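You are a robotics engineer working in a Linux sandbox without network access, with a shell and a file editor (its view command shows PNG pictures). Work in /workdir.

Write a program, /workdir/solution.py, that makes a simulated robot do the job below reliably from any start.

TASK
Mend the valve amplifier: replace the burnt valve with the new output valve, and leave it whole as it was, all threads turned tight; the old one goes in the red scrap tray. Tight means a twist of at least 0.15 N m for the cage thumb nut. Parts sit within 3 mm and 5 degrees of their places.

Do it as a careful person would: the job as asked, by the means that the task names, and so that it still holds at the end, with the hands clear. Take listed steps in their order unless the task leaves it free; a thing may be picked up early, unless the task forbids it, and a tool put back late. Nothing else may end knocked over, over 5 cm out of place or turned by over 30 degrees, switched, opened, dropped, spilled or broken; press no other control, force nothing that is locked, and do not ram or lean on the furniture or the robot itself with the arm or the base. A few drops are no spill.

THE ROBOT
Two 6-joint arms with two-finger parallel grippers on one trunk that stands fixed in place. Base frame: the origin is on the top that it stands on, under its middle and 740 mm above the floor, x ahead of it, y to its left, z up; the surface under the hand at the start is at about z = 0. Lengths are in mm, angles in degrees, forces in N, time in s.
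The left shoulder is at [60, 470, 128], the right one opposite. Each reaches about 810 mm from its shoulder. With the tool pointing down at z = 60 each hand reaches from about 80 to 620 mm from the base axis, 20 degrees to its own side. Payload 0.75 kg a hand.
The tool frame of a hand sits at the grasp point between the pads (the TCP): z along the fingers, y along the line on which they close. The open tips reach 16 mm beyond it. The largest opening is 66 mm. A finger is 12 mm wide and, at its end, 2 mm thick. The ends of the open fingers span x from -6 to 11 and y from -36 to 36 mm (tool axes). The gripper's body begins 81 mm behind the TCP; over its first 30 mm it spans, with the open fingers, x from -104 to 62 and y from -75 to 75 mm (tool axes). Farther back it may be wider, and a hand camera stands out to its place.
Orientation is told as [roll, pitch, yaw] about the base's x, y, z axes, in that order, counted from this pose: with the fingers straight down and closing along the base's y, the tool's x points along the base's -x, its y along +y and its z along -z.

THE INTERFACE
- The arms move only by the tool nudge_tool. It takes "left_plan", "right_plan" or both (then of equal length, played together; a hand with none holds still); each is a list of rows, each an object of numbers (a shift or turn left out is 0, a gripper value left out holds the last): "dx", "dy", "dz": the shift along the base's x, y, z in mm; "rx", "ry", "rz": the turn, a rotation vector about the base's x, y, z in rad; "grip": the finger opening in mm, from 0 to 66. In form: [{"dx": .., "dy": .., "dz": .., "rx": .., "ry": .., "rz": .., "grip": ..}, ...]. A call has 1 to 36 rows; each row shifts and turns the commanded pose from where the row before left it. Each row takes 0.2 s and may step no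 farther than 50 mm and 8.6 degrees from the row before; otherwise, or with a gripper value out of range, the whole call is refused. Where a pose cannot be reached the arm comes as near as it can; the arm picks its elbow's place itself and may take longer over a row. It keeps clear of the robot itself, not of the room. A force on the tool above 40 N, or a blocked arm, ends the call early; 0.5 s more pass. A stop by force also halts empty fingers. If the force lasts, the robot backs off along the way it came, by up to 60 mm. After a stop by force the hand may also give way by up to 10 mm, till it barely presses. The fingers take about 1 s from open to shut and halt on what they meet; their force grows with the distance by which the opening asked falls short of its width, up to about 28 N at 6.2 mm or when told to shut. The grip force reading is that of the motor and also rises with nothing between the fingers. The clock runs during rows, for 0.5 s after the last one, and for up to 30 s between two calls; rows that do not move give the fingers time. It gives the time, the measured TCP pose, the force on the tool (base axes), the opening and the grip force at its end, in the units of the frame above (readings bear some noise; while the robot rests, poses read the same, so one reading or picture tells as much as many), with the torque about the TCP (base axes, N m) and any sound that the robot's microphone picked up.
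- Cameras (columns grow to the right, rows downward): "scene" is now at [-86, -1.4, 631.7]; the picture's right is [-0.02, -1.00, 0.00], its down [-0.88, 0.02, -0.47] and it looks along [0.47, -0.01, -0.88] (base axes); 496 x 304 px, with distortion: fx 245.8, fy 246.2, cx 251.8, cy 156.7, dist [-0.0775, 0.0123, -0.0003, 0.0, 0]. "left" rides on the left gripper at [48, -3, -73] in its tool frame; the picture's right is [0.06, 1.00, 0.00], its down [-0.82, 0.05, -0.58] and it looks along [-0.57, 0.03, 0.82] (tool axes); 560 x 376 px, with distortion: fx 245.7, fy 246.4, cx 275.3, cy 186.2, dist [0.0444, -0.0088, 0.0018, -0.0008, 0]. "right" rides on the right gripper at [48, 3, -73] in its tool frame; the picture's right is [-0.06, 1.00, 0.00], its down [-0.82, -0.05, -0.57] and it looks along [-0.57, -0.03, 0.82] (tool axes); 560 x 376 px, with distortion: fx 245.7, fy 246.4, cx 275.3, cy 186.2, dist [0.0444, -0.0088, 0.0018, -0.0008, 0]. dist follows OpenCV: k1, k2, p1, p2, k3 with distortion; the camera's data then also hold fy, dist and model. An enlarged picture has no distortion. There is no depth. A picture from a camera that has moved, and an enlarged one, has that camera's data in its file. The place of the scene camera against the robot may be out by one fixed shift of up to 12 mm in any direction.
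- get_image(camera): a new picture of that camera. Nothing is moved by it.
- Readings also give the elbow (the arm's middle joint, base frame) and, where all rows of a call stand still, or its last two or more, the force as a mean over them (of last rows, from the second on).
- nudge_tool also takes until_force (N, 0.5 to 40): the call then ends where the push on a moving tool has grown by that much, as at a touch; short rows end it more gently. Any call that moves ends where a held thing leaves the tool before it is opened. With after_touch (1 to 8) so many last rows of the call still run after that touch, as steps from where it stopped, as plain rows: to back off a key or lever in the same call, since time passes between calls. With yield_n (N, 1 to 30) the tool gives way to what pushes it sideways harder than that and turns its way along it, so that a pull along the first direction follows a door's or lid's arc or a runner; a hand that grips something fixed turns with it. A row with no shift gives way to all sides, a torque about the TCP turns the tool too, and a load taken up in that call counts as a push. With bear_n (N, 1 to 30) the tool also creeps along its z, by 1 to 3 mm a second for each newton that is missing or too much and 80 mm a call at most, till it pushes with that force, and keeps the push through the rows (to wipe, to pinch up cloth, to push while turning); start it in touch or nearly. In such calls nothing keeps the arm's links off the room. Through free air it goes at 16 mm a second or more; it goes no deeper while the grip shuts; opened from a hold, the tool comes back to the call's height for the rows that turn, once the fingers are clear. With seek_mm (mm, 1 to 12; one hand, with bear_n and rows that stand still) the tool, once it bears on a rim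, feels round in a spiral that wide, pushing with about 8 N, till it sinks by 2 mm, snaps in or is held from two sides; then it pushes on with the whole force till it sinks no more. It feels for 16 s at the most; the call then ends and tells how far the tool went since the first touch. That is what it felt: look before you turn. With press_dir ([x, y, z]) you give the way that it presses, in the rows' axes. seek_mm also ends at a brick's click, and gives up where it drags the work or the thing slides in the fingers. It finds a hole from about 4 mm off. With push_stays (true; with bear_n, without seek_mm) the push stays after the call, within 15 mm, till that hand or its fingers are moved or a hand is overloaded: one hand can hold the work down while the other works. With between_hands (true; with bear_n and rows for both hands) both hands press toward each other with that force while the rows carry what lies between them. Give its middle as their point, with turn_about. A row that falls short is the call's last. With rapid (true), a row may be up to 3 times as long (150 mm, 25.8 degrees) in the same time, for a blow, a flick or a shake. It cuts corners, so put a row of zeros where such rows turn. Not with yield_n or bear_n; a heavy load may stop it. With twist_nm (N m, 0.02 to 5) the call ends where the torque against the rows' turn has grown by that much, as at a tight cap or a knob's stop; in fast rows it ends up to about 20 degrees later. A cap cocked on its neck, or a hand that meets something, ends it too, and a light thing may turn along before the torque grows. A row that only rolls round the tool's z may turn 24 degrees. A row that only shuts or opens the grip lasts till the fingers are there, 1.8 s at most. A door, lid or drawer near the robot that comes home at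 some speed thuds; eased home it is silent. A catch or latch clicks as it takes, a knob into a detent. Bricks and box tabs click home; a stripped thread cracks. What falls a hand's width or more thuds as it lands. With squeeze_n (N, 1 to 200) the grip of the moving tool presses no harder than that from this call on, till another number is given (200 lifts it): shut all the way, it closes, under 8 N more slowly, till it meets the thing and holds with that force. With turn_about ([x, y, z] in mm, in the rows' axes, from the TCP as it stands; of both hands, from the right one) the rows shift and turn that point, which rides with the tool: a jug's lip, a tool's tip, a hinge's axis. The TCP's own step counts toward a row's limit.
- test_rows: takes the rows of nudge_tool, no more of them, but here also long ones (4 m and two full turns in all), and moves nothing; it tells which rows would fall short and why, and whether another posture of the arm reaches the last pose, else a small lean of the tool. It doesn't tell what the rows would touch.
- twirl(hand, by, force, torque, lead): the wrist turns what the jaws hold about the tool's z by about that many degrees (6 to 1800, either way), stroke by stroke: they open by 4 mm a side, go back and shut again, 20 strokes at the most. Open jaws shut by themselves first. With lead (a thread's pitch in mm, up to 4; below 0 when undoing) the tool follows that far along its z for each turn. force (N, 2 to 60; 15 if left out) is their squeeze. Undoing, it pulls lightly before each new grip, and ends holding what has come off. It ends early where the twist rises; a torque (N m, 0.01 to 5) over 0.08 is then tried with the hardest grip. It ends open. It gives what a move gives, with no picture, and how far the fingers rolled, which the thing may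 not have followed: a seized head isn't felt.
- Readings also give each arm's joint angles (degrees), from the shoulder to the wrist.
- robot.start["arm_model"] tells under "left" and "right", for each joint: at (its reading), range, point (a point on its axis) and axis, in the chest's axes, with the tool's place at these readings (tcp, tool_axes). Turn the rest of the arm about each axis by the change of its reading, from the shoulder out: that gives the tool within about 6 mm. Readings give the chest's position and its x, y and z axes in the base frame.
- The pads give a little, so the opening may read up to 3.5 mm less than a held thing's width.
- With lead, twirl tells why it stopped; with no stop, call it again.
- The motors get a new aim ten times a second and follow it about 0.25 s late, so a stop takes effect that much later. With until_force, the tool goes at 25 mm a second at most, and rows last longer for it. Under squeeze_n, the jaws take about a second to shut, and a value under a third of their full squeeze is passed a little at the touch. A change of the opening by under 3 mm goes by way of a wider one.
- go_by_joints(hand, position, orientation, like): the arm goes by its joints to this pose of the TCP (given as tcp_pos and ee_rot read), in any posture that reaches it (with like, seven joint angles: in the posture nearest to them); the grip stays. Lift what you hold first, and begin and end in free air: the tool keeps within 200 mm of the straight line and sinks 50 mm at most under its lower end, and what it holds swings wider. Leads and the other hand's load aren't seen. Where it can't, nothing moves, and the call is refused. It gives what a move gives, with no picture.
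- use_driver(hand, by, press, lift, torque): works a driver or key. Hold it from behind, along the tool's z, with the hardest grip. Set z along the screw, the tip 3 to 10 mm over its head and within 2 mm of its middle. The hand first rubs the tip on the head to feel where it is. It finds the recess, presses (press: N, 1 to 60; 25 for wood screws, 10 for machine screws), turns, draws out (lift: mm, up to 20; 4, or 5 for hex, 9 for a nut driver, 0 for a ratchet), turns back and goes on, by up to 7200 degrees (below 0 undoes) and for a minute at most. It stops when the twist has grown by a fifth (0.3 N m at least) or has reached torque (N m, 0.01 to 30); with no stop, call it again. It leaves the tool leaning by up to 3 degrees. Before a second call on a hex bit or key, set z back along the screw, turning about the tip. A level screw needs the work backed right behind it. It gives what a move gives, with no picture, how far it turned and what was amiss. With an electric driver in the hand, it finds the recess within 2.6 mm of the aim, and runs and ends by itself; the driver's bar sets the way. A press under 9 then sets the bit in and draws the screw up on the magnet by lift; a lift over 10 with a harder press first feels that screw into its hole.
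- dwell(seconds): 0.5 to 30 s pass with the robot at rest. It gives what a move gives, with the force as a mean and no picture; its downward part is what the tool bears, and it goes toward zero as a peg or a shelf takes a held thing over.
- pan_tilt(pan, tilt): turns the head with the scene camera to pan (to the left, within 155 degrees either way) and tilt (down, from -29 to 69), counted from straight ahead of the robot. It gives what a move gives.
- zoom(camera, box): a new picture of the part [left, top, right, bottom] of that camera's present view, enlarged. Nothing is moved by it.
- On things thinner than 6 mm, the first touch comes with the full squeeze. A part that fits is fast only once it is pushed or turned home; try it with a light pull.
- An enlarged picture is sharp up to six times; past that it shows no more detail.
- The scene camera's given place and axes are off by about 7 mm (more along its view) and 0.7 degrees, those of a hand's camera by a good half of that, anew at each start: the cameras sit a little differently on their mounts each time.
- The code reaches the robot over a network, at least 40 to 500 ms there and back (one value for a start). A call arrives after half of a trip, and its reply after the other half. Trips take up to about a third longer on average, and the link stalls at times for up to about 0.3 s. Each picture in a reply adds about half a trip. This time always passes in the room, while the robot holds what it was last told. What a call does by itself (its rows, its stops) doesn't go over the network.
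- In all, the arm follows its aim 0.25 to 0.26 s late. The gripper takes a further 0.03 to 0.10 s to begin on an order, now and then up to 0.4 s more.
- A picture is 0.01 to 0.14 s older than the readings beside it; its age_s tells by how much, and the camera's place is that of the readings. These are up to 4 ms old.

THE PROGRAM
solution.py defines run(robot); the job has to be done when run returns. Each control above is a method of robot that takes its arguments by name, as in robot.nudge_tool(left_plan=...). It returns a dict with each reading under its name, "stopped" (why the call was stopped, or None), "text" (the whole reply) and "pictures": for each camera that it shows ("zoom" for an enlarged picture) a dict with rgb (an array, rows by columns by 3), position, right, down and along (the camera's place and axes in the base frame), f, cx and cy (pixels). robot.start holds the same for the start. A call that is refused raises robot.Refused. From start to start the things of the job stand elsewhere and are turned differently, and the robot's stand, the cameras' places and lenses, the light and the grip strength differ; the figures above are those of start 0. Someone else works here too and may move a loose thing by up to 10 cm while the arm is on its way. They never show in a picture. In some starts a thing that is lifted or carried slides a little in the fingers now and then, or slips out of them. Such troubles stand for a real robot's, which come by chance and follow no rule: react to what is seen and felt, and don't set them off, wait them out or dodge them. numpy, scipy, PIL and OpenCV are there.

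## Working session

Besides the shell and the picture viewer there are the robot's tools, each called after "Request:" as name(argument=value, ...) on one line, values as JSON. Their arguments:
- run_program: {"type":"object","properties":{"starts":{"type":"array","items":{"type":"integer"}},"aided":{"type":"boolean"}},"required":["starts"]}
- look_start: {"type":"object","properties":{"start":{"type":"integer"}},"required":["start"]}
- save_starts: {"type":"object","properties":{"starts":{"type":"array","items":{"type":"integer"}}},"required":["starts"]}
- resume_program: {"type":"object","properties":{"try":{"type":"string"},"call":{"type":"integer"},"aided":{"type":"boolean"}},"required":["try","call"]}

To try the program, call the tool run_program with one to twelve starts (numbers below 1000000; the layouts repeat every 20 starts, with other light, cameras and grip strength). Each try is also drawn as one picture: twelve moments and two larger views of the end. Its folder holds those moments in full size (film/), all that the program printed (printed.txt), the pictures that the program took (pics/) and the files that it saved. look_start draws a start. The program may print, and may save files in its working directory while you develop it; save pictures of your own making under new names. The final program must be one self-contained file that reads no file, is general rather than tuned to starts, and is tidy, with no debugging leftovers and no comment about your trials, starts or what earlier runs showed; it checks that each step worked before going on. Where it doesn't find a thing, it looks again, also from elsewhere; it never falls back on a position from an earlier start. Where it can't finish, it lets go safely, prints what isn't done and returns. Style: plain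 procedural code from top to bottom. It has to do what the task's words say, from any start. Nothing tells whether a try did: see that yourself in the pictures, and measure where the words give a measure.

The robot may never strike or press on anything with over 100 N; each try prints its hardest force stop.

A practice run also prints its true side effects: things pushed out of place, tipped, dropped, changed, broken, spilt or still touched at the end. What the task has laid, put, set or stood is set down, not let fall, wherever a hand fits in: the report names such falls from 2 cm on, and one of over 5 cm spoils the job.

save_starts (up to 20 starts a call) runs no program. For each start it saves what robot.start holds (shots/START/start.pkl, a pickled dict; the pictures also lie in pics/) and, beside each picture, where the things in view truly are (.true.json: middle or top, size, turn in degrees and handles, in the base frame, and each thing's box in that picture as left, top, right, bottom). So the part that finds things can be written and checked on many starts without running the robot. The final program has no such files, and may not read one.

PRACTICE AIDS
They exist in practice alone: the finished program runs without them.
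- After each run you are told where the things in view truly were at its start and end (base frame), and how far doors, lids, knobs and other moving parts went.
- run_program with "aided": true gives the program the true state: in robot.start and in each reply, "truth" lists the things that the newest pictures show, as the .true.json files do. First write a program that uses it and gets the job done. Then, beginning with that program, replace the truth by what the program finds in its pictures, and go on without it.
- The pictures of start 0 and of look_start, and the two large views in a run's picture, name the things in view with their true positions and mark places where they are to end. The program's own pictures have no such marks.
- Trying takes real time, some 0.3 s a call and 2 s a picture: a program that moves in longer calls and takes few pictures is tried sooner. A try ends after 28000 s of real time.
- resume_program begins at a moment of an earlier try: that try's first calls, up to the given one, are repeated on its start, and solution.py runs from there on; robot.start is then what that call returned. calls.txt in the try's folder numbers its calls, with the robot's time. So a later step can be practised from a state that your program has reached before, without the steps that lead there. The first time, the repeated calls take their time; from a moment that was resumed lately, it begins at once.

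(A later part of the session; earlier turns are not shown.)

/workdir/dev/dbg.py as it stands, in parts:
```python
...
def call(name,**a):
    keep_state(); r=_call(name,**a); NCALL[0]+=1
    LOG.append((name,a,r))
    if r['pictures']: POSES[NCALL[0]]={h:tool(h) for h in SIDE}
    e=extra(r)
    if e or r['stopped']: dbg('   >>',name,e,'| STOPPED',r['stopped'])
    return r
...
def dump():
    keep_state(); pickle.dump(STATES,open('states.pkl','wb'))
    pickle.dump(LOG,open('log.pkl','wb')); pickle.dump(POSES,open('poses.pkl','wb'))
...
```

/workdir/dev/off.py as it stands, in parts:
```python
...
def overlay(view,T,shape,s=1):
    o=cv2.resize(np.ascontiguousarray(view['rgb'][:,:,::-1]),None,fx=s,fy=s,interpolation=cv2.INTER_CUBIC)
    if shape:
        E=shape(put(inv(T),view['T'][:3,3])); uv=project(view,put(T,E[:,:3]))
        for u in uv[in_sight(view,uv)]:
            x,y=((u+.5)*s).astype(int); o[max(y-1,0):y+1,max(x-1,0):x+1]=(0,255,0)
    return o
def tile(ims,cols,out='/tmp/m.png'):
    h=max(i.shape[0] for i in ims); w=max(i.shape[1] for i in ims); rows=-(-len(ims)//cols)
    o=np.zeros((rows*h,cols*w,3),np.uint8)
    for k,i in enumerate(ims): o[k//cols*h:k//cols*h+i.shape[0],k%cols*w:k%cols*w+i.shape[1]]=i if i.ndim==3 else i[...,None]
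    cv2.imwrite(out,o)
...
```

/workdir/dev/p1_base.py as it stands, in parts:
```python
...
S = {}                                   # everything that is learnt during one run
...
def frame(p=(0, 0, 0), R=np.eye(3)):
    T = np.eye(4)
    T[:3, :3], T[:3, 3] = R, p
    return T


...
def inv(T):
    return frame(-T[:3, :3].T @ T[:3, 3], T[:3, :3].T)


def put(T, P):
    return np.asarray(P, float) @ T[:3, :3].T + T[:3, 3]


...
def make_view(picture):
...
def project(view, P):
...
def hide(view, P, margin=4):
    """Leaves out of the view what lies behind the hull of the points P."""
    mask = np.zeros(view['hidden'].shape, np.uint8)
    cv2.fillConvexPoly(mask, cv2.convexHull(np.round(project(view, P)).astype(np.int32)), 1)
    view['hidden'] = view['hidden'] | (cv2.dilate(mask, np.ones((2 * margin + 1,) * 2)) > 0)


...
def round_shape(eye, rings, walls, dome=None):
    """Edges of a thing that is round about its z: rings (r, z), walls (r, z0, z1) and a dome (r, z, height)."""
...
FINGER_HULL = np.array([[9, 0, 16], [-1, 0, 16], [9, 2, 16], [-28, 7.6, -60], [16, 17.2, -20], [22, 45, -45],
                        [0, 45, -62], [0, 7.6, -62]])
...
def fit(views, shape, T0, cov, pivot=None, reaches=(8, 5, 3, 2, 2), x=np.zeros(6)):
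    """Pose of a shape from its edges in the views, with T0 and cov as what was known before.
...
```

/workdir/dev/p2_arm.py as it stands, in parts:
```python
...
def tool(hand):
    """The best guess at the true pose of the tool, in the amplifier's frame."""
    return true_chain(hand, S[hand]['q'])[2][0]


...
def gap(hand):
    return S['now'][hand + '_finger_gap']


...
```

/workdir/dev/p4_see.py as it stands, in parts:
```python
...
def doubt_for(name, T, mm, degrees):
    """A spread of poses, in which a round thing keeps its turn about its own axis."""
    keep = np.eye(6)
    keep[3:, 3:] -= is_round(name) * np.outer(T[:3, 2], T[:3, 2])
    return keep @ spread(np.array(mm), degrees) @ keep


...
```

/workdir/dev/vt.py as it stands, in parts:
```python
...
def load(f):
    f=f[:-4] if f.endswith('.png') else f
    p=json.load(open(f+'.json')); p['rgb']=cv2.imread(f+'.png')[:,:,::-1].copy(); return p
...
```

```bash
cd /workdir; d=$(ls -d runs/* | tail -1); echo $d; grep -v "hold cage\|bearing\|settled" $d/dbg.txt | sed -e 's/tilt \[[^]]*\]//' -e 's/gf [0-9.]* q6.*//' | cut -c1-170
```

```text
runs/023_start0
[206] cage at [ 84. 384.   0.] score 0.88 n 278 x [-0.16 -0.04 -0.05] [0.3  0.1  0.06]
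[206] travel left 0 [[65.0, 332.0, 150.0]] ends [140.7   38.98]
[208] sight cage score 0.78 n 163 x [ 0.23 -1.78 -0.33] [-0.58  0.08 -0.24]
[210] sight cage score 0.85 n 161 x [-0.07  0.16  0.24] [0.1  0.07 0.  ]
[213] shut left t 497.70 [ 64.98 331.63  92.42]  yaw -90.3 F [3.2, -1.2, 3.4] T [-0.05, -0.02, -0.14] gap 53.50 
[215] travel left 25 [[-5.0, 262.0, 253.0], [-0.0, 0.0, 253.0]] ends [14.12 26.3 ]
[228] touched left -3 [ 0.07 -0.18 -0.27  0.3   0.18  0.13] [0.0, -3.6, 3.9]
[229] [[   0.65  121.79   56.  ]
 [  -0.05 -122.21   56.5 ]] [([0.0, 0.0, 104.0], -90.0, 0)]
[232] travel left 0 [[26.0, 301.0, 260.0]] ends [ 16.44 136.13]
[235] left nut at [-28. 216.   0.] score 0.64 n 98 x [ 0.04 -0.96  0.06] [-0.08 -0.09 -0.  ]
[235] travel left 0 [[-32.0, 210.0, 74.0]] ends [138.55  25.82]
[237] sight left nut score 0.68 n 81 x [ 0.97 -1.22 -2.59] [0.02 0.   0.  ]
[239] sight left nut score 0.68 n 81 x [ 0.05 -1.62 -1.76] [ 0.01  0.05 -0.  ]
[244] shut left t 553.80 [-32.19 206.95  18.02]  yaw -89.8 F [-1.4, -1.9, 5.5] T [0.12, -0.01, 0.04] gap 22.50 
[246] hold left nut score 0.85 n 42 x [0.23 0.14 1.18] [ 0.11  2.72 -0.01]
[246] travel left 6 [[-33.0, 208.0, 104.0], [0.0, 121.0, 104.0]] ends [ 8.77 14.09]
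[248] hold left nut score 0.61 n 42 x [ 0.76  0.1  -1.92] [ 0.04 -0.08 -0.  ]
[252] hold left nut score 0.66 n 41 x [ 0.46 -0.06 -1.  ] [-0.02 -0.04  0.  ]
[258] [([0.0, 121.0, 82.0], -72.0, 3), ([-69.0, -182.0, 10.0], 7.0, 0)]
[260] touched left 3 [-0.12  0.21 -5.05  0.07  0.08  0.09] [-0.2, 0.0, 9.0]
[261] first turn left t 580.90 [ -1.1  119.92  83.42]  yaw -111.1 F [0.7, -1.3, 9.4] T [0.06, 0.19, 0.15] gap 22.50 
[261] [([0.0, 122.0, 73.0], -116.0, 0), ([-69.0, -182.0, 10.0], 7.0, 0)]
[262] pulled left t 582.70 [ -1.22 119.81  83.51]  yaw -111.2 F [-0.3, 0.2, -24.9] T [-0.21, -0.05, 0.0] gap 22.50 
[264] strokes 6.0 left t 591.80 [ -0.48 121.56  89.  ]  yaw -111.5 F [-2.8, 2.4, 0.7] T [-0.18, 0.15, 0.12] gap 22.50 
[266] travel left 0 [[26.0, 301.0, 260.0]] ends [ 18.6  136.13]
[269] right nut at [ -64. -184.    0.] score 0.62 n 92 x [0.57 0.07 0.05] [ 0.14  0.04 -0.  ]
[269] travel right 3 [[7.0, -339.0, 262.0], [-69.0, -181.0, 74.0]] ends [147.14  17.44]
[271] sight right nut score 0.64 n 80 x [ 2.01  1.64 -1.65] [-0.01 -0.09 -0.  ]
[273] sight right nut score 0.56 n 80 x [-0.09  0.8  -1.06] [ 0.05 -0.01  0.  ]
[277] shut right t 615.30 [ -67.48 -178.6    20.2 ]  yaw 89.8 F [0.6, 1.1, 5.6] T [-0.04, 0.01, -0.02] gap 22.90 
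[279] hold right nut score 0.79 n 42 x [ 1.82 -0.02 -4.31] [-0.03  2.27 -0.  ]
[279] travel right 5 [[-67.0, -179.0, 99.0], [-1.0, -119.0, 99.0]] ends [15.25 11.34]
[281] hold right nut score 0.75 n 43 x [ 0.61 -0.05 -0.98] [-0.08  0.77  0.  ]
[285] hold right nut score 0.78 n 44 x [-0.06 -0.06 -0.15] [-0.04 -0.53  0.  ]
[285] [([0.0, 122.0, 73.0], 121.0, 0), ([-1.0, -121.0, 78.0], 30.0, 3)]
[287] touched right 3 [ -0.39  -1.09 -11.54  -0.87   0.41  -0.07] [-1.0, -0.2, 14.7]
[288] first turn right t 634.10 [   1.63 -119.23   85.14]  yaw 68.4 F [0.6, -2.8, 8.4] T [0.1, -0.08, 0.12] gap 22.90 
[288] [([0.0, 122.0, 73.0], 121.0, 0), ([0.0, -122.0, 74.0], -13.0, 6)]
[289] pulled right t 635.80 [   3.16 -116.52   94.43]  yaw 68.5 F [0.7, 0.1, -4.5] T [0.11, -0.03, -0.08] gap 22.90 
[291] hold right nut score 0.70 n 47 x [-0.13  0.08  0.99] [ 0.    3.02 -0.01]
[294] [([0.0, 122.0, 73.0], 121.0, 0), ([0.0, -121.0, 79.0], 31.0, 3)]
[296] touched right 3 [-0.21  0.27 -8.51 -0.17  0.15 -0.07] [-1.7, -2.4, 10.2]
[297] first turn right t 649.20 [   1.61 -119.4    84.6 ]  yaw 68.6 F [0.5, -1.3, 5.6] T [0.15, -0.06, 0.05] gap 22.90 
[297] [([0.0, 122.0, 73.0], 121.0, 0), ([0.0, -122.0, 74.0], -13.0, 7)]
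[298] pulled right t 651.00 [   2.67 -116.4    94.99]  yaw 68.6 F [-0.4, 1.8, -4.7] T [-0.02, -0.08, -0.01] gap 22.90 
[300] hold right nut score 0.73 n 45 x [0.21 0.01 0.22] [ 0.04  1.8  -0.01]
[302] [([0.0, 122.0, 73.0], 121.0, 0), ([0.0, -122.0, 80.0], 31.0, 3)]
[304] touched right 3 [ 0.03  0.21 -7.73 -0.37  0.24  0.15] [-5.2, -8.3, 4.1]
[305] first turn right t 664.20 [   1.16 -120.58   83.72]  yaw 69.1 F [2.3, 4.5, 5.3] T [-0.16, -0.26, 0.19] gap 22.90 
[305] [([0.0, 122.0, 73.0], 121.0, 0), ([0.0, -122.0, 73.0], -11.0, 0)]
[306] pulled right t 665.90 [   0.96 -120.38   83.62]  yaw 69.0 F [-2.0, -2.2, -23.5] T [0.15, -0.21, 0.01] gap 22.90 
[308] strokes 6.0 right t 676.40 [   0.62 -120.29   90.44]  yaw 68.6 F [-2.3, -3.6, -0.6] T [0.07, -0.11, 0.13] gap 22.90 
[310] travel left 0 [[-0.0, 121.0, 147.0]] ends [140.22  30.35]
[317] travel right 0 [[-0.0, -121.0, 147.0]] ends [15.7  30.36]
[325] strokes 5.7 left t 709.80 [ -0.71 121.92  85.56]  yaw -111.9 F [1.0, -2.0, 0.3] T [0.05, -0.15, 0.07] gap 22.70 
[325] strokes 5.7 right t 709.80 [   0.01 -120.68   87.1 ]  yaw 68.7 F [-0.2, -0.4, 1.3] T [-0.06, -0.11, 0.14] gap 22.20 
[325] [([0.0, 122.0, 73.0], -8.0, 0), ([0.0, -122.0, 73.0], 88.0, 0)]
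[326] strokes 5.3 left t 718.70 [ -0.97 120.61  85.91]  yaw -111.8 F [-1.3, -0.4, 0.8] T [0.06, -0.1, 0.1] gap 22.70 
[326] strokes 5.3 right t 718.70 [   0.01 -121.08   86.78]  yaw 68.3 F [-1.6, -2.9, 0.1] T [0.01, -0.07, 0.16] gap 22.50 
[326] [([0.0, 122.0, 72.0], -136.0, 0), ([0.0, -122.0, 72.0], -43.0, 0)]
[327] strokes 5.0 left t 727.10 [ -1.17 120.33  86.  ]  yaw -111.5 F [-2.6, 1.1, 0.3] T [-0.21, -0.16, 0.1] gap 22.30 
[327] strokes 5.0 right t 727.10 [   0.32 -120.48   86.4 ]  yaw 68.7 F [-1.9, -4.0, 0.0] T [0.1, -0.11, 0.13] gap 22.60 
[327] [([0.0, 122.0, 72.0], 95.0, 0), ([0.0, -122.0, 72.0], -172.0, 0)]
[328] strokes 4.6 left t 735.90 [ -0.89 121.01  86.2 ]  yaw -111.9 F [-3.2, 1.9, -1.2] T [-0.04, -0.32, 0.04] gap 22.30 
[328] strokes 4.6 right t 735.90 [   0.42 -120.19   86.  ]  yaw 68.4 F [0.6, 1.5, 0.4] T [-0.12, 0.08, 0.11] gap 22.60 
[328] [([0.0, 122.0, 72.0], -32.0, 0), ([0.0, -122.0, 72.0], 59.0, 0)]
[329] strokes 4.3 left t 744.80 [ -1.07 120.52  86.11]  yaw -111.8 F [-2.1, -0.6, -1.3] T [-0.03, -0.17, 0.13] gap 22.30 
[329] strokes 4.3 right t 744.80 [   0.33 -119.79   85.52]  yaw 68.8 F [-0.9, -2.8, -0.2] T [-0.05, -0.18, 0.12] gap 22.60 
[329] [([0.0, 122.0, 71.0], -160.0, 0), ([0.0, -122.0, 71.0], -74.0, 0)]
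[330] strokes 3.9 left t 753.00 [ -1.54 120.01  85.84]  yaw -111.8 F [-0.4, -2.5, 0.8] T [0.0, -0.04, 0.17] gap 22.70 
[330] strokes 3.9 right t 753.00 [   0.23 -120.08   85.11]  yaw 68.9 F [-0.2, 0.7, 0.5] T [-0.18, -0.08, 0.15] gap 22.50 
[330] [([0.0, 122.0, 71.0], 75.0, 0), ([0.0, -122.0, 71.0], 161.0, 0)]
[331] strokes 3.6 left t 761.40 [ -1.44 120.11  85.73]  yaw -111.9 F [-2.4, -0.2, 0.9] T [-0.17, -0.28, 0.09] gap 22.20 
[331] strokes 3.6 right t 761.40 [   0.23 -120.68   84.69]  yaw 68.7 F [-0.8, -2.0, 0.0] T [0.1, -0.13, 0.07] gap 22.50 
[331] [([0.0, 122.0, 71.0], -50.0, 0), ([0.0, -122.0, 71.0], 33.0, 0)]
[332] strokes 3.2 left t 769.90 [ -1.62 119.81  85.34]  yaw -111.6 F [-2.0, 0.7, 2.1] T [-0.14, -0.07, 0.11] gap 22.70 
[332] strokes 3.2 right t 769.90 [   0.54 -120.09   84.12]  yaw 68.3 F [0.6, 0.6, -0.4] T [0.01, 0.02, 0.11] gap 22.50 
[332] [([0.0, 122.0, 70.0], -179.0, 0), ([0.0, -122.0, 70.0], -99.0, 0)]
[333] strokes 2.9 left t 778.40 [ -1.24 120.22  85.02]  yaw -111.8 F [-2.3, 2.5, -0.2] T [-0.15, -0.19, 0.1] gap 22.40 
[333] strokes 2.9 right t 778.40 [   0.22 -120.79   83.78]  yaw 68.4 F [0.1, 1.1, 0.1] T [-0.14, 0.02, 0.1] gap 22.40 
[333] [([0.0, 122.0, 70.0], 52.0, 0), ([0.0, -122.0, 70.0], 130.0, 0)]
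[334] strokes 2.5 left t 787.00 [ -1.34 119.92  84.62]  yaw -111.7 F [-1.6, -0.6, 2.4] T [-0.07, -0.16, 0.06] gap 22.40 
[334] strokes 2.5 right t 787.00 [   0.14 -120.88   83.59]  yaw 68.5 F [-0.4, 0.0, 0.9] T [0.0, 0.13, 0.09] gap 22.90 
[334] [([0.0, 122.0, 70.0], -74.0, 0), ([0.0, -122.0, 69.0], 0.0, 0)]
[335] strokes 2.2 left t 795.80 [ -1.22 120.01  84.33]  yaw -111.7 F [-2.1, -0.4, 2.5] T [-0.09, -0.06, 0.14] gap 22.70 
[335] strokes 2.2 right t 795.80 [   0.33 -120.49   83.3 ]  yaw 68.6 F [-2.1, -2.6, 0.3] T [0.04, -0.07, 0.15] gap 22.30 
[335] [([0.0, 122.0, 69.0], 158.0, 0), ([0.0, -122.0, 69.0], -131.0, 0)]
[336] strokes 1.8 left t 804.20 [ -1.13 120.22  84.01]  yaw -111.8 F [-2.7, 1.5, 1.1] T [-0.05, -0.19, 0.11] gap 22.40 
[336] strokes 1.8 right t 804.20 [  -0.06 -120.98   83.49]  yaw 68.3 F [-2.1, -2.0, -0.2] T [0.03, 0.04, 0.12] gap 22.50 
[336] [([0.0, 122.0, 69.0], 31.0, 0), ([0.0, -122.0, 69.0], 101.0, 0)]
[337] strokes 1.5 left t 813.10 [ -1.41 119.91  83.23]  yaw -111.7 F [-3.4, 1.8, -0.4] T [-0.25, -0.08, 0.14] gap 22.40 
[337] strokes 1.5 right t 813.10 [   0.15 -120.58   83.22]  yaw 68.6 F [-1.6, -2.7, 0.3] T [0.12, 0.04, 0.15] gap 22.50 
[337] [([0.0, 122.0, 68.0], -96.0, 0), ([0.0, -122.0, 68.0], -29.0, 0)]
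[338] strokes 1.1 left t 821.80 [ -1.34 120.33  83.2 ]  yaw -111.9 F [-3.8, 2.8, -0.3] T [-0.15, -0.32, 0.07] gap 22.50 
[338] strokes 1.1 right t 821.80 [   0.54 -120.4    82.52]  yaw 68.6 F [0.2, 1.0, -0.5] T [-0.04, -0.02, 0.1] gap 22.40 
[338] [([0.0, 122.0, 68.0], 136.0, 0), ([0.0, -122.0, 68.0], -161.0, 0)]
[339] strokes 0.8 left t 830.40 [ -1.42 120.11  82.72]  yaw -111.9 F [-2.6, 0.7, 0.8] T [-0.08, -0.31, 0.05] gap 22.50 
[339] strokes 0.8 right t 830.40 [   0.54 -120.     82.23]  yaw 68.8 F [-1.4, -3.4, -0.4] T [0.09, -0.17, 0.14] gap 22.70 
[339] [([0.0, 122.0, 68.0], 8.0, 0), ([0.0, -122.0, 68.0], 70.0, 0)]
[340] strokes 0.4 left t 833.80 [ -1.51 119.63  82.21]  yaw -111.8 F [-1.8, 0.6, 2.1] T [-0.01, -0.22, 0.12] gap 22.50 
[340] strokes 0.4 right t 833.80 [   0.43 -120.2    82.02]  yaw 68.8 F [1.0, 2.6, 0.3] T [-0.14, -0.02, 0.22] gap 22.70 
[340] [([0.0, 122.0, 68.0], -35.0, 0), ([0.0, -122.0, 68.0], 26.0, 0)]
[341] strokes 0.3 left t 837.30 [ -1.51 119.82  82.01]  yaw -111.7 F [-3.3, 0.7, 4.6] T [-0.08, -0.27, 0.19] gap 22.50 
[341] strokes 0.3 right t 837.30 [   0.32 -120.5    82.1 ]  yaw 69.2 F [-0.2, -1.3, -0.2] T [-0.09, 0.02, 0.38] gap 22.50 
[341] [([0.0, 122.0, 68.0], -78.0, 0), ([0.0, -122.0, 67.0], -1.0, 0)]
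[342] strokes 0.2 left t 840.90 [ -1.56 119.29  81.96]  yaw -111.3 F [-1.9, -0.1, 1.4] T [-0.09, -0.06, 0.34] gap 22.50 
[342] strokes 0.2 right t 840.90 [   0.63 -119.41   82.14]  yaw 69.2 F [0.7, 1.0, 0.2] T [-0.09, 0.14, 0.44] gap 22.50 
[342] [([0.0, 122.0, 67.0], -106.0, 0), ([0.0, -122.0, 67.0], -2.0, 0)]
[343] strokes 0.1 left t 844.40 [ -1.37 119.7   81.85]  yaw -111.3 F [-2.8, 0.1, -0.4] T [-0.12, -0.06, 0.34] gap 22.50 
[343] strokes 0.1 right t 844.40 [   0.43 -119.8    82.22]  yaw 69.2 F [-1.0, -1.5, 1.1] T [-0.1, 0.05, 0.46] gap 22.50 
[343] [([0.0, 122.0, 67.0], -106.0, 0), ([0.0, -122.0, 67.0], -3.0, 0)]
[344] strokes 0.0 left t 847.90 [ -1.48 119.79  81.75]  yaw -111.4 F [-2.3, -0.6, 2.5] T [0.09, -0.03, 0.35] gap 22.60 
[344] [([0.0, 122.0, 67.0], -106.0, 0), ([0.0, -122.0, 67.0], -3.0, 0)]
[346] travel left 0 [[26.0, 301.0, 260.0]] ends [ 17.35 136.13]
[349] travel right 0 [[22.0, -379.0, 260.0]] ends [ 16.54 142.88]
```

```bash
cd /workdir/runs/023_start0; rm -f /tmp/m.png; python3 - <<'E'
import cv2,numpy as np,pickle
exec(open('/workdir/dev/off.py').read())
LOG=pickle.load(open('log.pkl','rb')); ST=pickle.load(open('states.pkl','rb'))
ims=[]
for n,h in ((239,'left'),(246,'left'),(252,'left'),(273,'right'),(279,'right'),(285,'right')):
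    r=LOG[n-205][2]; v=make_view(r['pictures'][h]); S.update(pickle.loads(ST[n])); v['T']=S[h]['mount']
    T=S[h]['hold'] if S[h]['held'] else inv(tool(h))@S['at'][h+' nut']
    u=project(v,put(T,(0,0,14))).astype(int); s=5
    a=overlay(v,T,nut_shape,s); b=overlay(v,T,None,s)
    ims.append(np.vstack([x[(u[1]-45)*s:(u[1]+45)*s,(u[0]-50)*s:(u[0]+50)*s] for x in (a,b)]))
tile([cv2.resize(i,None,fx=.62,fy=.62,interpolation=cv2.INTER_AREA) for i in ims],6)
E
```

```text
(no output)
```

View /tmp/m.png

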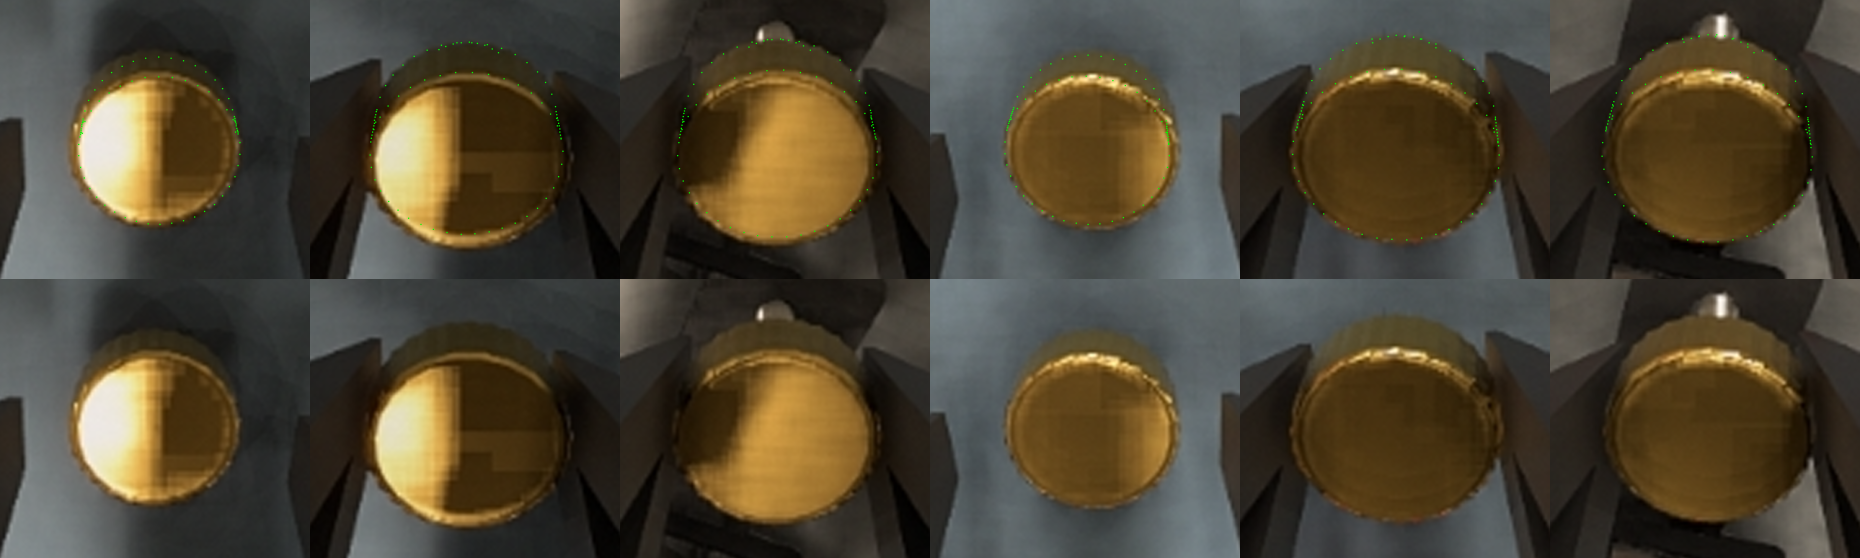

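```bash
cd /workdir/runs/023_start0; rm -f /tmp/m.png; cat > /tmp/a.py <<'E'
exec(open('/workdir/dev/off.py').read())
LOG=pickle.load(open('log.pkl','rb')); ST=pickle.load(open('states.pkl','rb'))
def gold(view):
    r,g,b=np.moveaxis(cv2.GaussianBlur(view['rgb'].astype(np.float32),(0,0),.6)+6,2,0)
    m=np.clip(np.log((r+g)/2/b),0.25,0.65)*250
    return dict(view,im=np.dstack([m,m*0,m*0]))
def sil(R=12,top=18.2,low=10.3):
    def shape(eye):
        E=round_shape(eye, [(R, top), (R, low), (7, 0)], [(R, 10, 19), (7, 0, 10)])
        way=(E[:,:3]-eye)/np.linalg.norm(E[:,:3]-eye,axis=1)[:,None]
        P=E[:,None,:3]+way[:,None]*np.geomspace(1,30,20)[:,None]; r=np.hypot(P[...,0],P[...,1])
        return E[~(((r<R-.2)&(P[...,2]>low+.2)&(P[...,2]<top-.2))|((r<6.8)&(P[...,2]>.2)&(P[...,2]<11))).any(1)]
    return shape
ims=[]
for n,h in ((237,'left'),(239,'left'),(246,'left'),(248,'left'),(252,'left'),(271,'right'),(273,'right'),(279,'right'),(281,'right'),(285,'right'),(291,'right')):
    r=LOG[n-205][2]; v=make_view(r['pictures'][h]); S.update(pickle.loads(ST[n])); v['T']=S[h]['mount']
    for s in (1, -1): hide(v, (FINGER_HULL + [0, gap(h) / 2, 0]) * [1, s, 1],2)
    T=S[h]['hold'] if S[h]['held'] else inv(tool(h))@S['at'][h+' nut']
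    if S[h]['held']: T=frame(put(T,(0,0,14.5)),np.diag([1,-1,-1.]))@frame((0,0,-14.5))
    g=gold(v); sh=sil()
    f=fit([g],sh,T,doubt_for('nut',T,(5,1,8),(.5,.5,.5)),put(T,(0,0,14.5)),(6,4,3,2,2))
    print(n,h,'score %.2f'%f['score'],f['count'],'in tool',put(f['T'],(0,0,14.5)),'world centre',put(tool(h)@f['T'],(0,0,9.5)),'sd',np.sqrt(np.diag(np.linalg.inv(f['info'][:3,:3]))))
    u=project(v,put(T,(0,0,14))).astype(int); s=3
    g['rgb']=np.repeat(g['im'][...,:1],3,2).astype(np.uint8)
    ims.append(np.vstack([x[(u[1]-45)*s:(u[1]+45)*s,(u[0]-50)*s:(u[0]+50)*s] for x in (overlay(v,f['T'],sh,s),overlay(g,f['T'],sh,s))]))
tile(ims[1:3]+ims[4:5]+ims[6:8]+ims[9:10],6)
E
python3 /tmp/a.py
```

```text
237 left score 0.85 66 in tool [-1.44  1.8  63.69] world centre [-31.13 208.21   4.03] sd [0.54 0.16 1.54]
239 left score 0.73 66 in tool [-0.95  0.3  30.64] world centre [-31.04 207.46   4.83] sd [0.5  0.13 1.03]
246 left score 0.73 32 in tool [2.26 0.31 4.97] world centre [-32.73 209.89  22.6 ] sd [0.5  0.26 0.83]
248 left score 0.70 30 in tool [ 3.51 -0.32  2.66] world centre [ -0.83 123.83  96.24] sd [0.55 0.29 0.87]
252 left score 0.65 29 in tool [ 4.69 -0.24  1.57] world centre [ -0.91 124.26  86.19] sd [0.57 0.31 0.95]
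271 right score 0.76 66 in tool [-0.42 -0.51 59.27] world centre [ -68.16 -181.24    9.47] sd [0.68 0.19 1.44]
273 right score 0.86 66 in tool [ 0.37  0.41 26.64] world centre [ -68.28 -180.9     9.19] sd [0.41 0.13 0.78]
279 right score 0.74 35 in tool [ 2.07 -0.24  5.47] world centre [ -67.15 -180.94   23.78] sd [0.5  0.24 0.79]
281 right score 0.69 33 in tool [ 4.25 -0.42  2.15] world centre [  -0.19 -123.09   93.07] sd [0.62 0.28 1.01]
285 right score 0.68 33 in tool [ 4.33 -0.46  2.16] world centre [   0.41 -122.42   81.49] sd [0.56 0.29 0.89]
291 right score 0.70 32 in tool [ 4.12 -0.24  2.81] world centre [   0.17 -121.03   83.11] sd [0.6  0.3  0.95]
```

View /tmp/m.png

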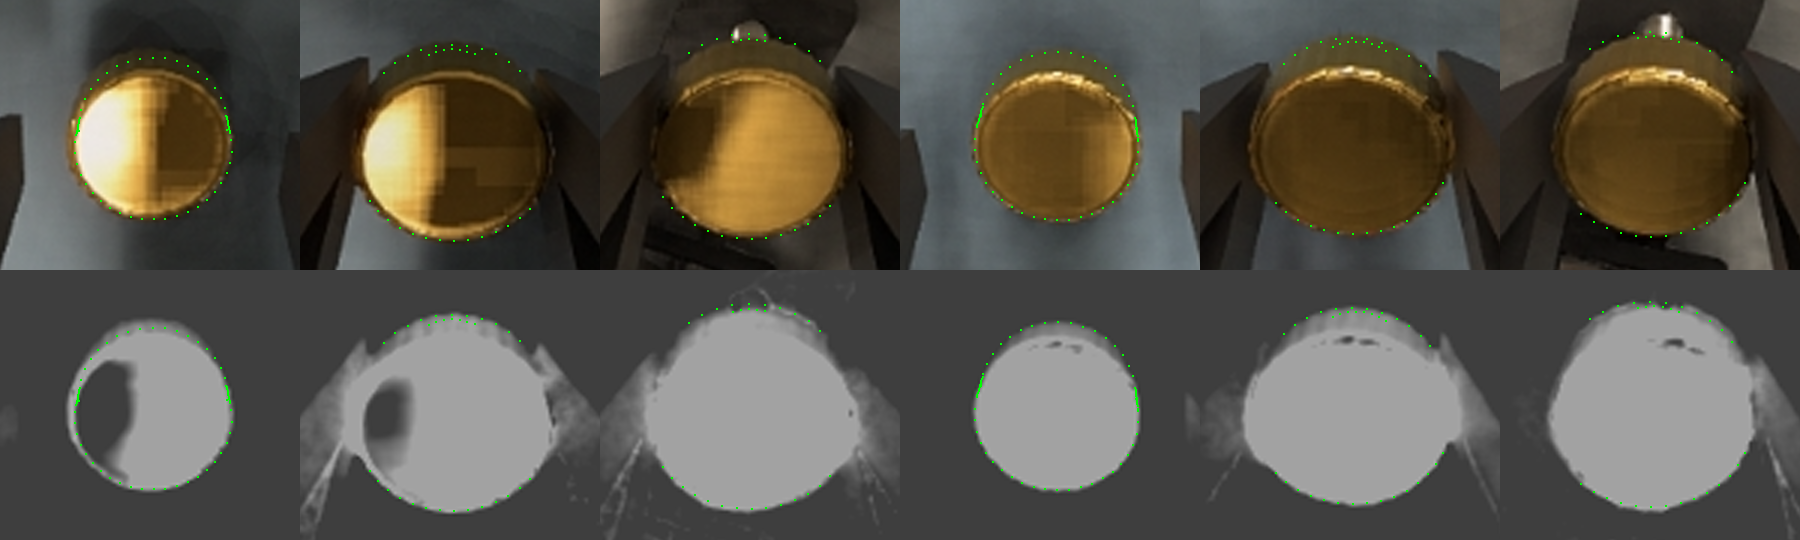

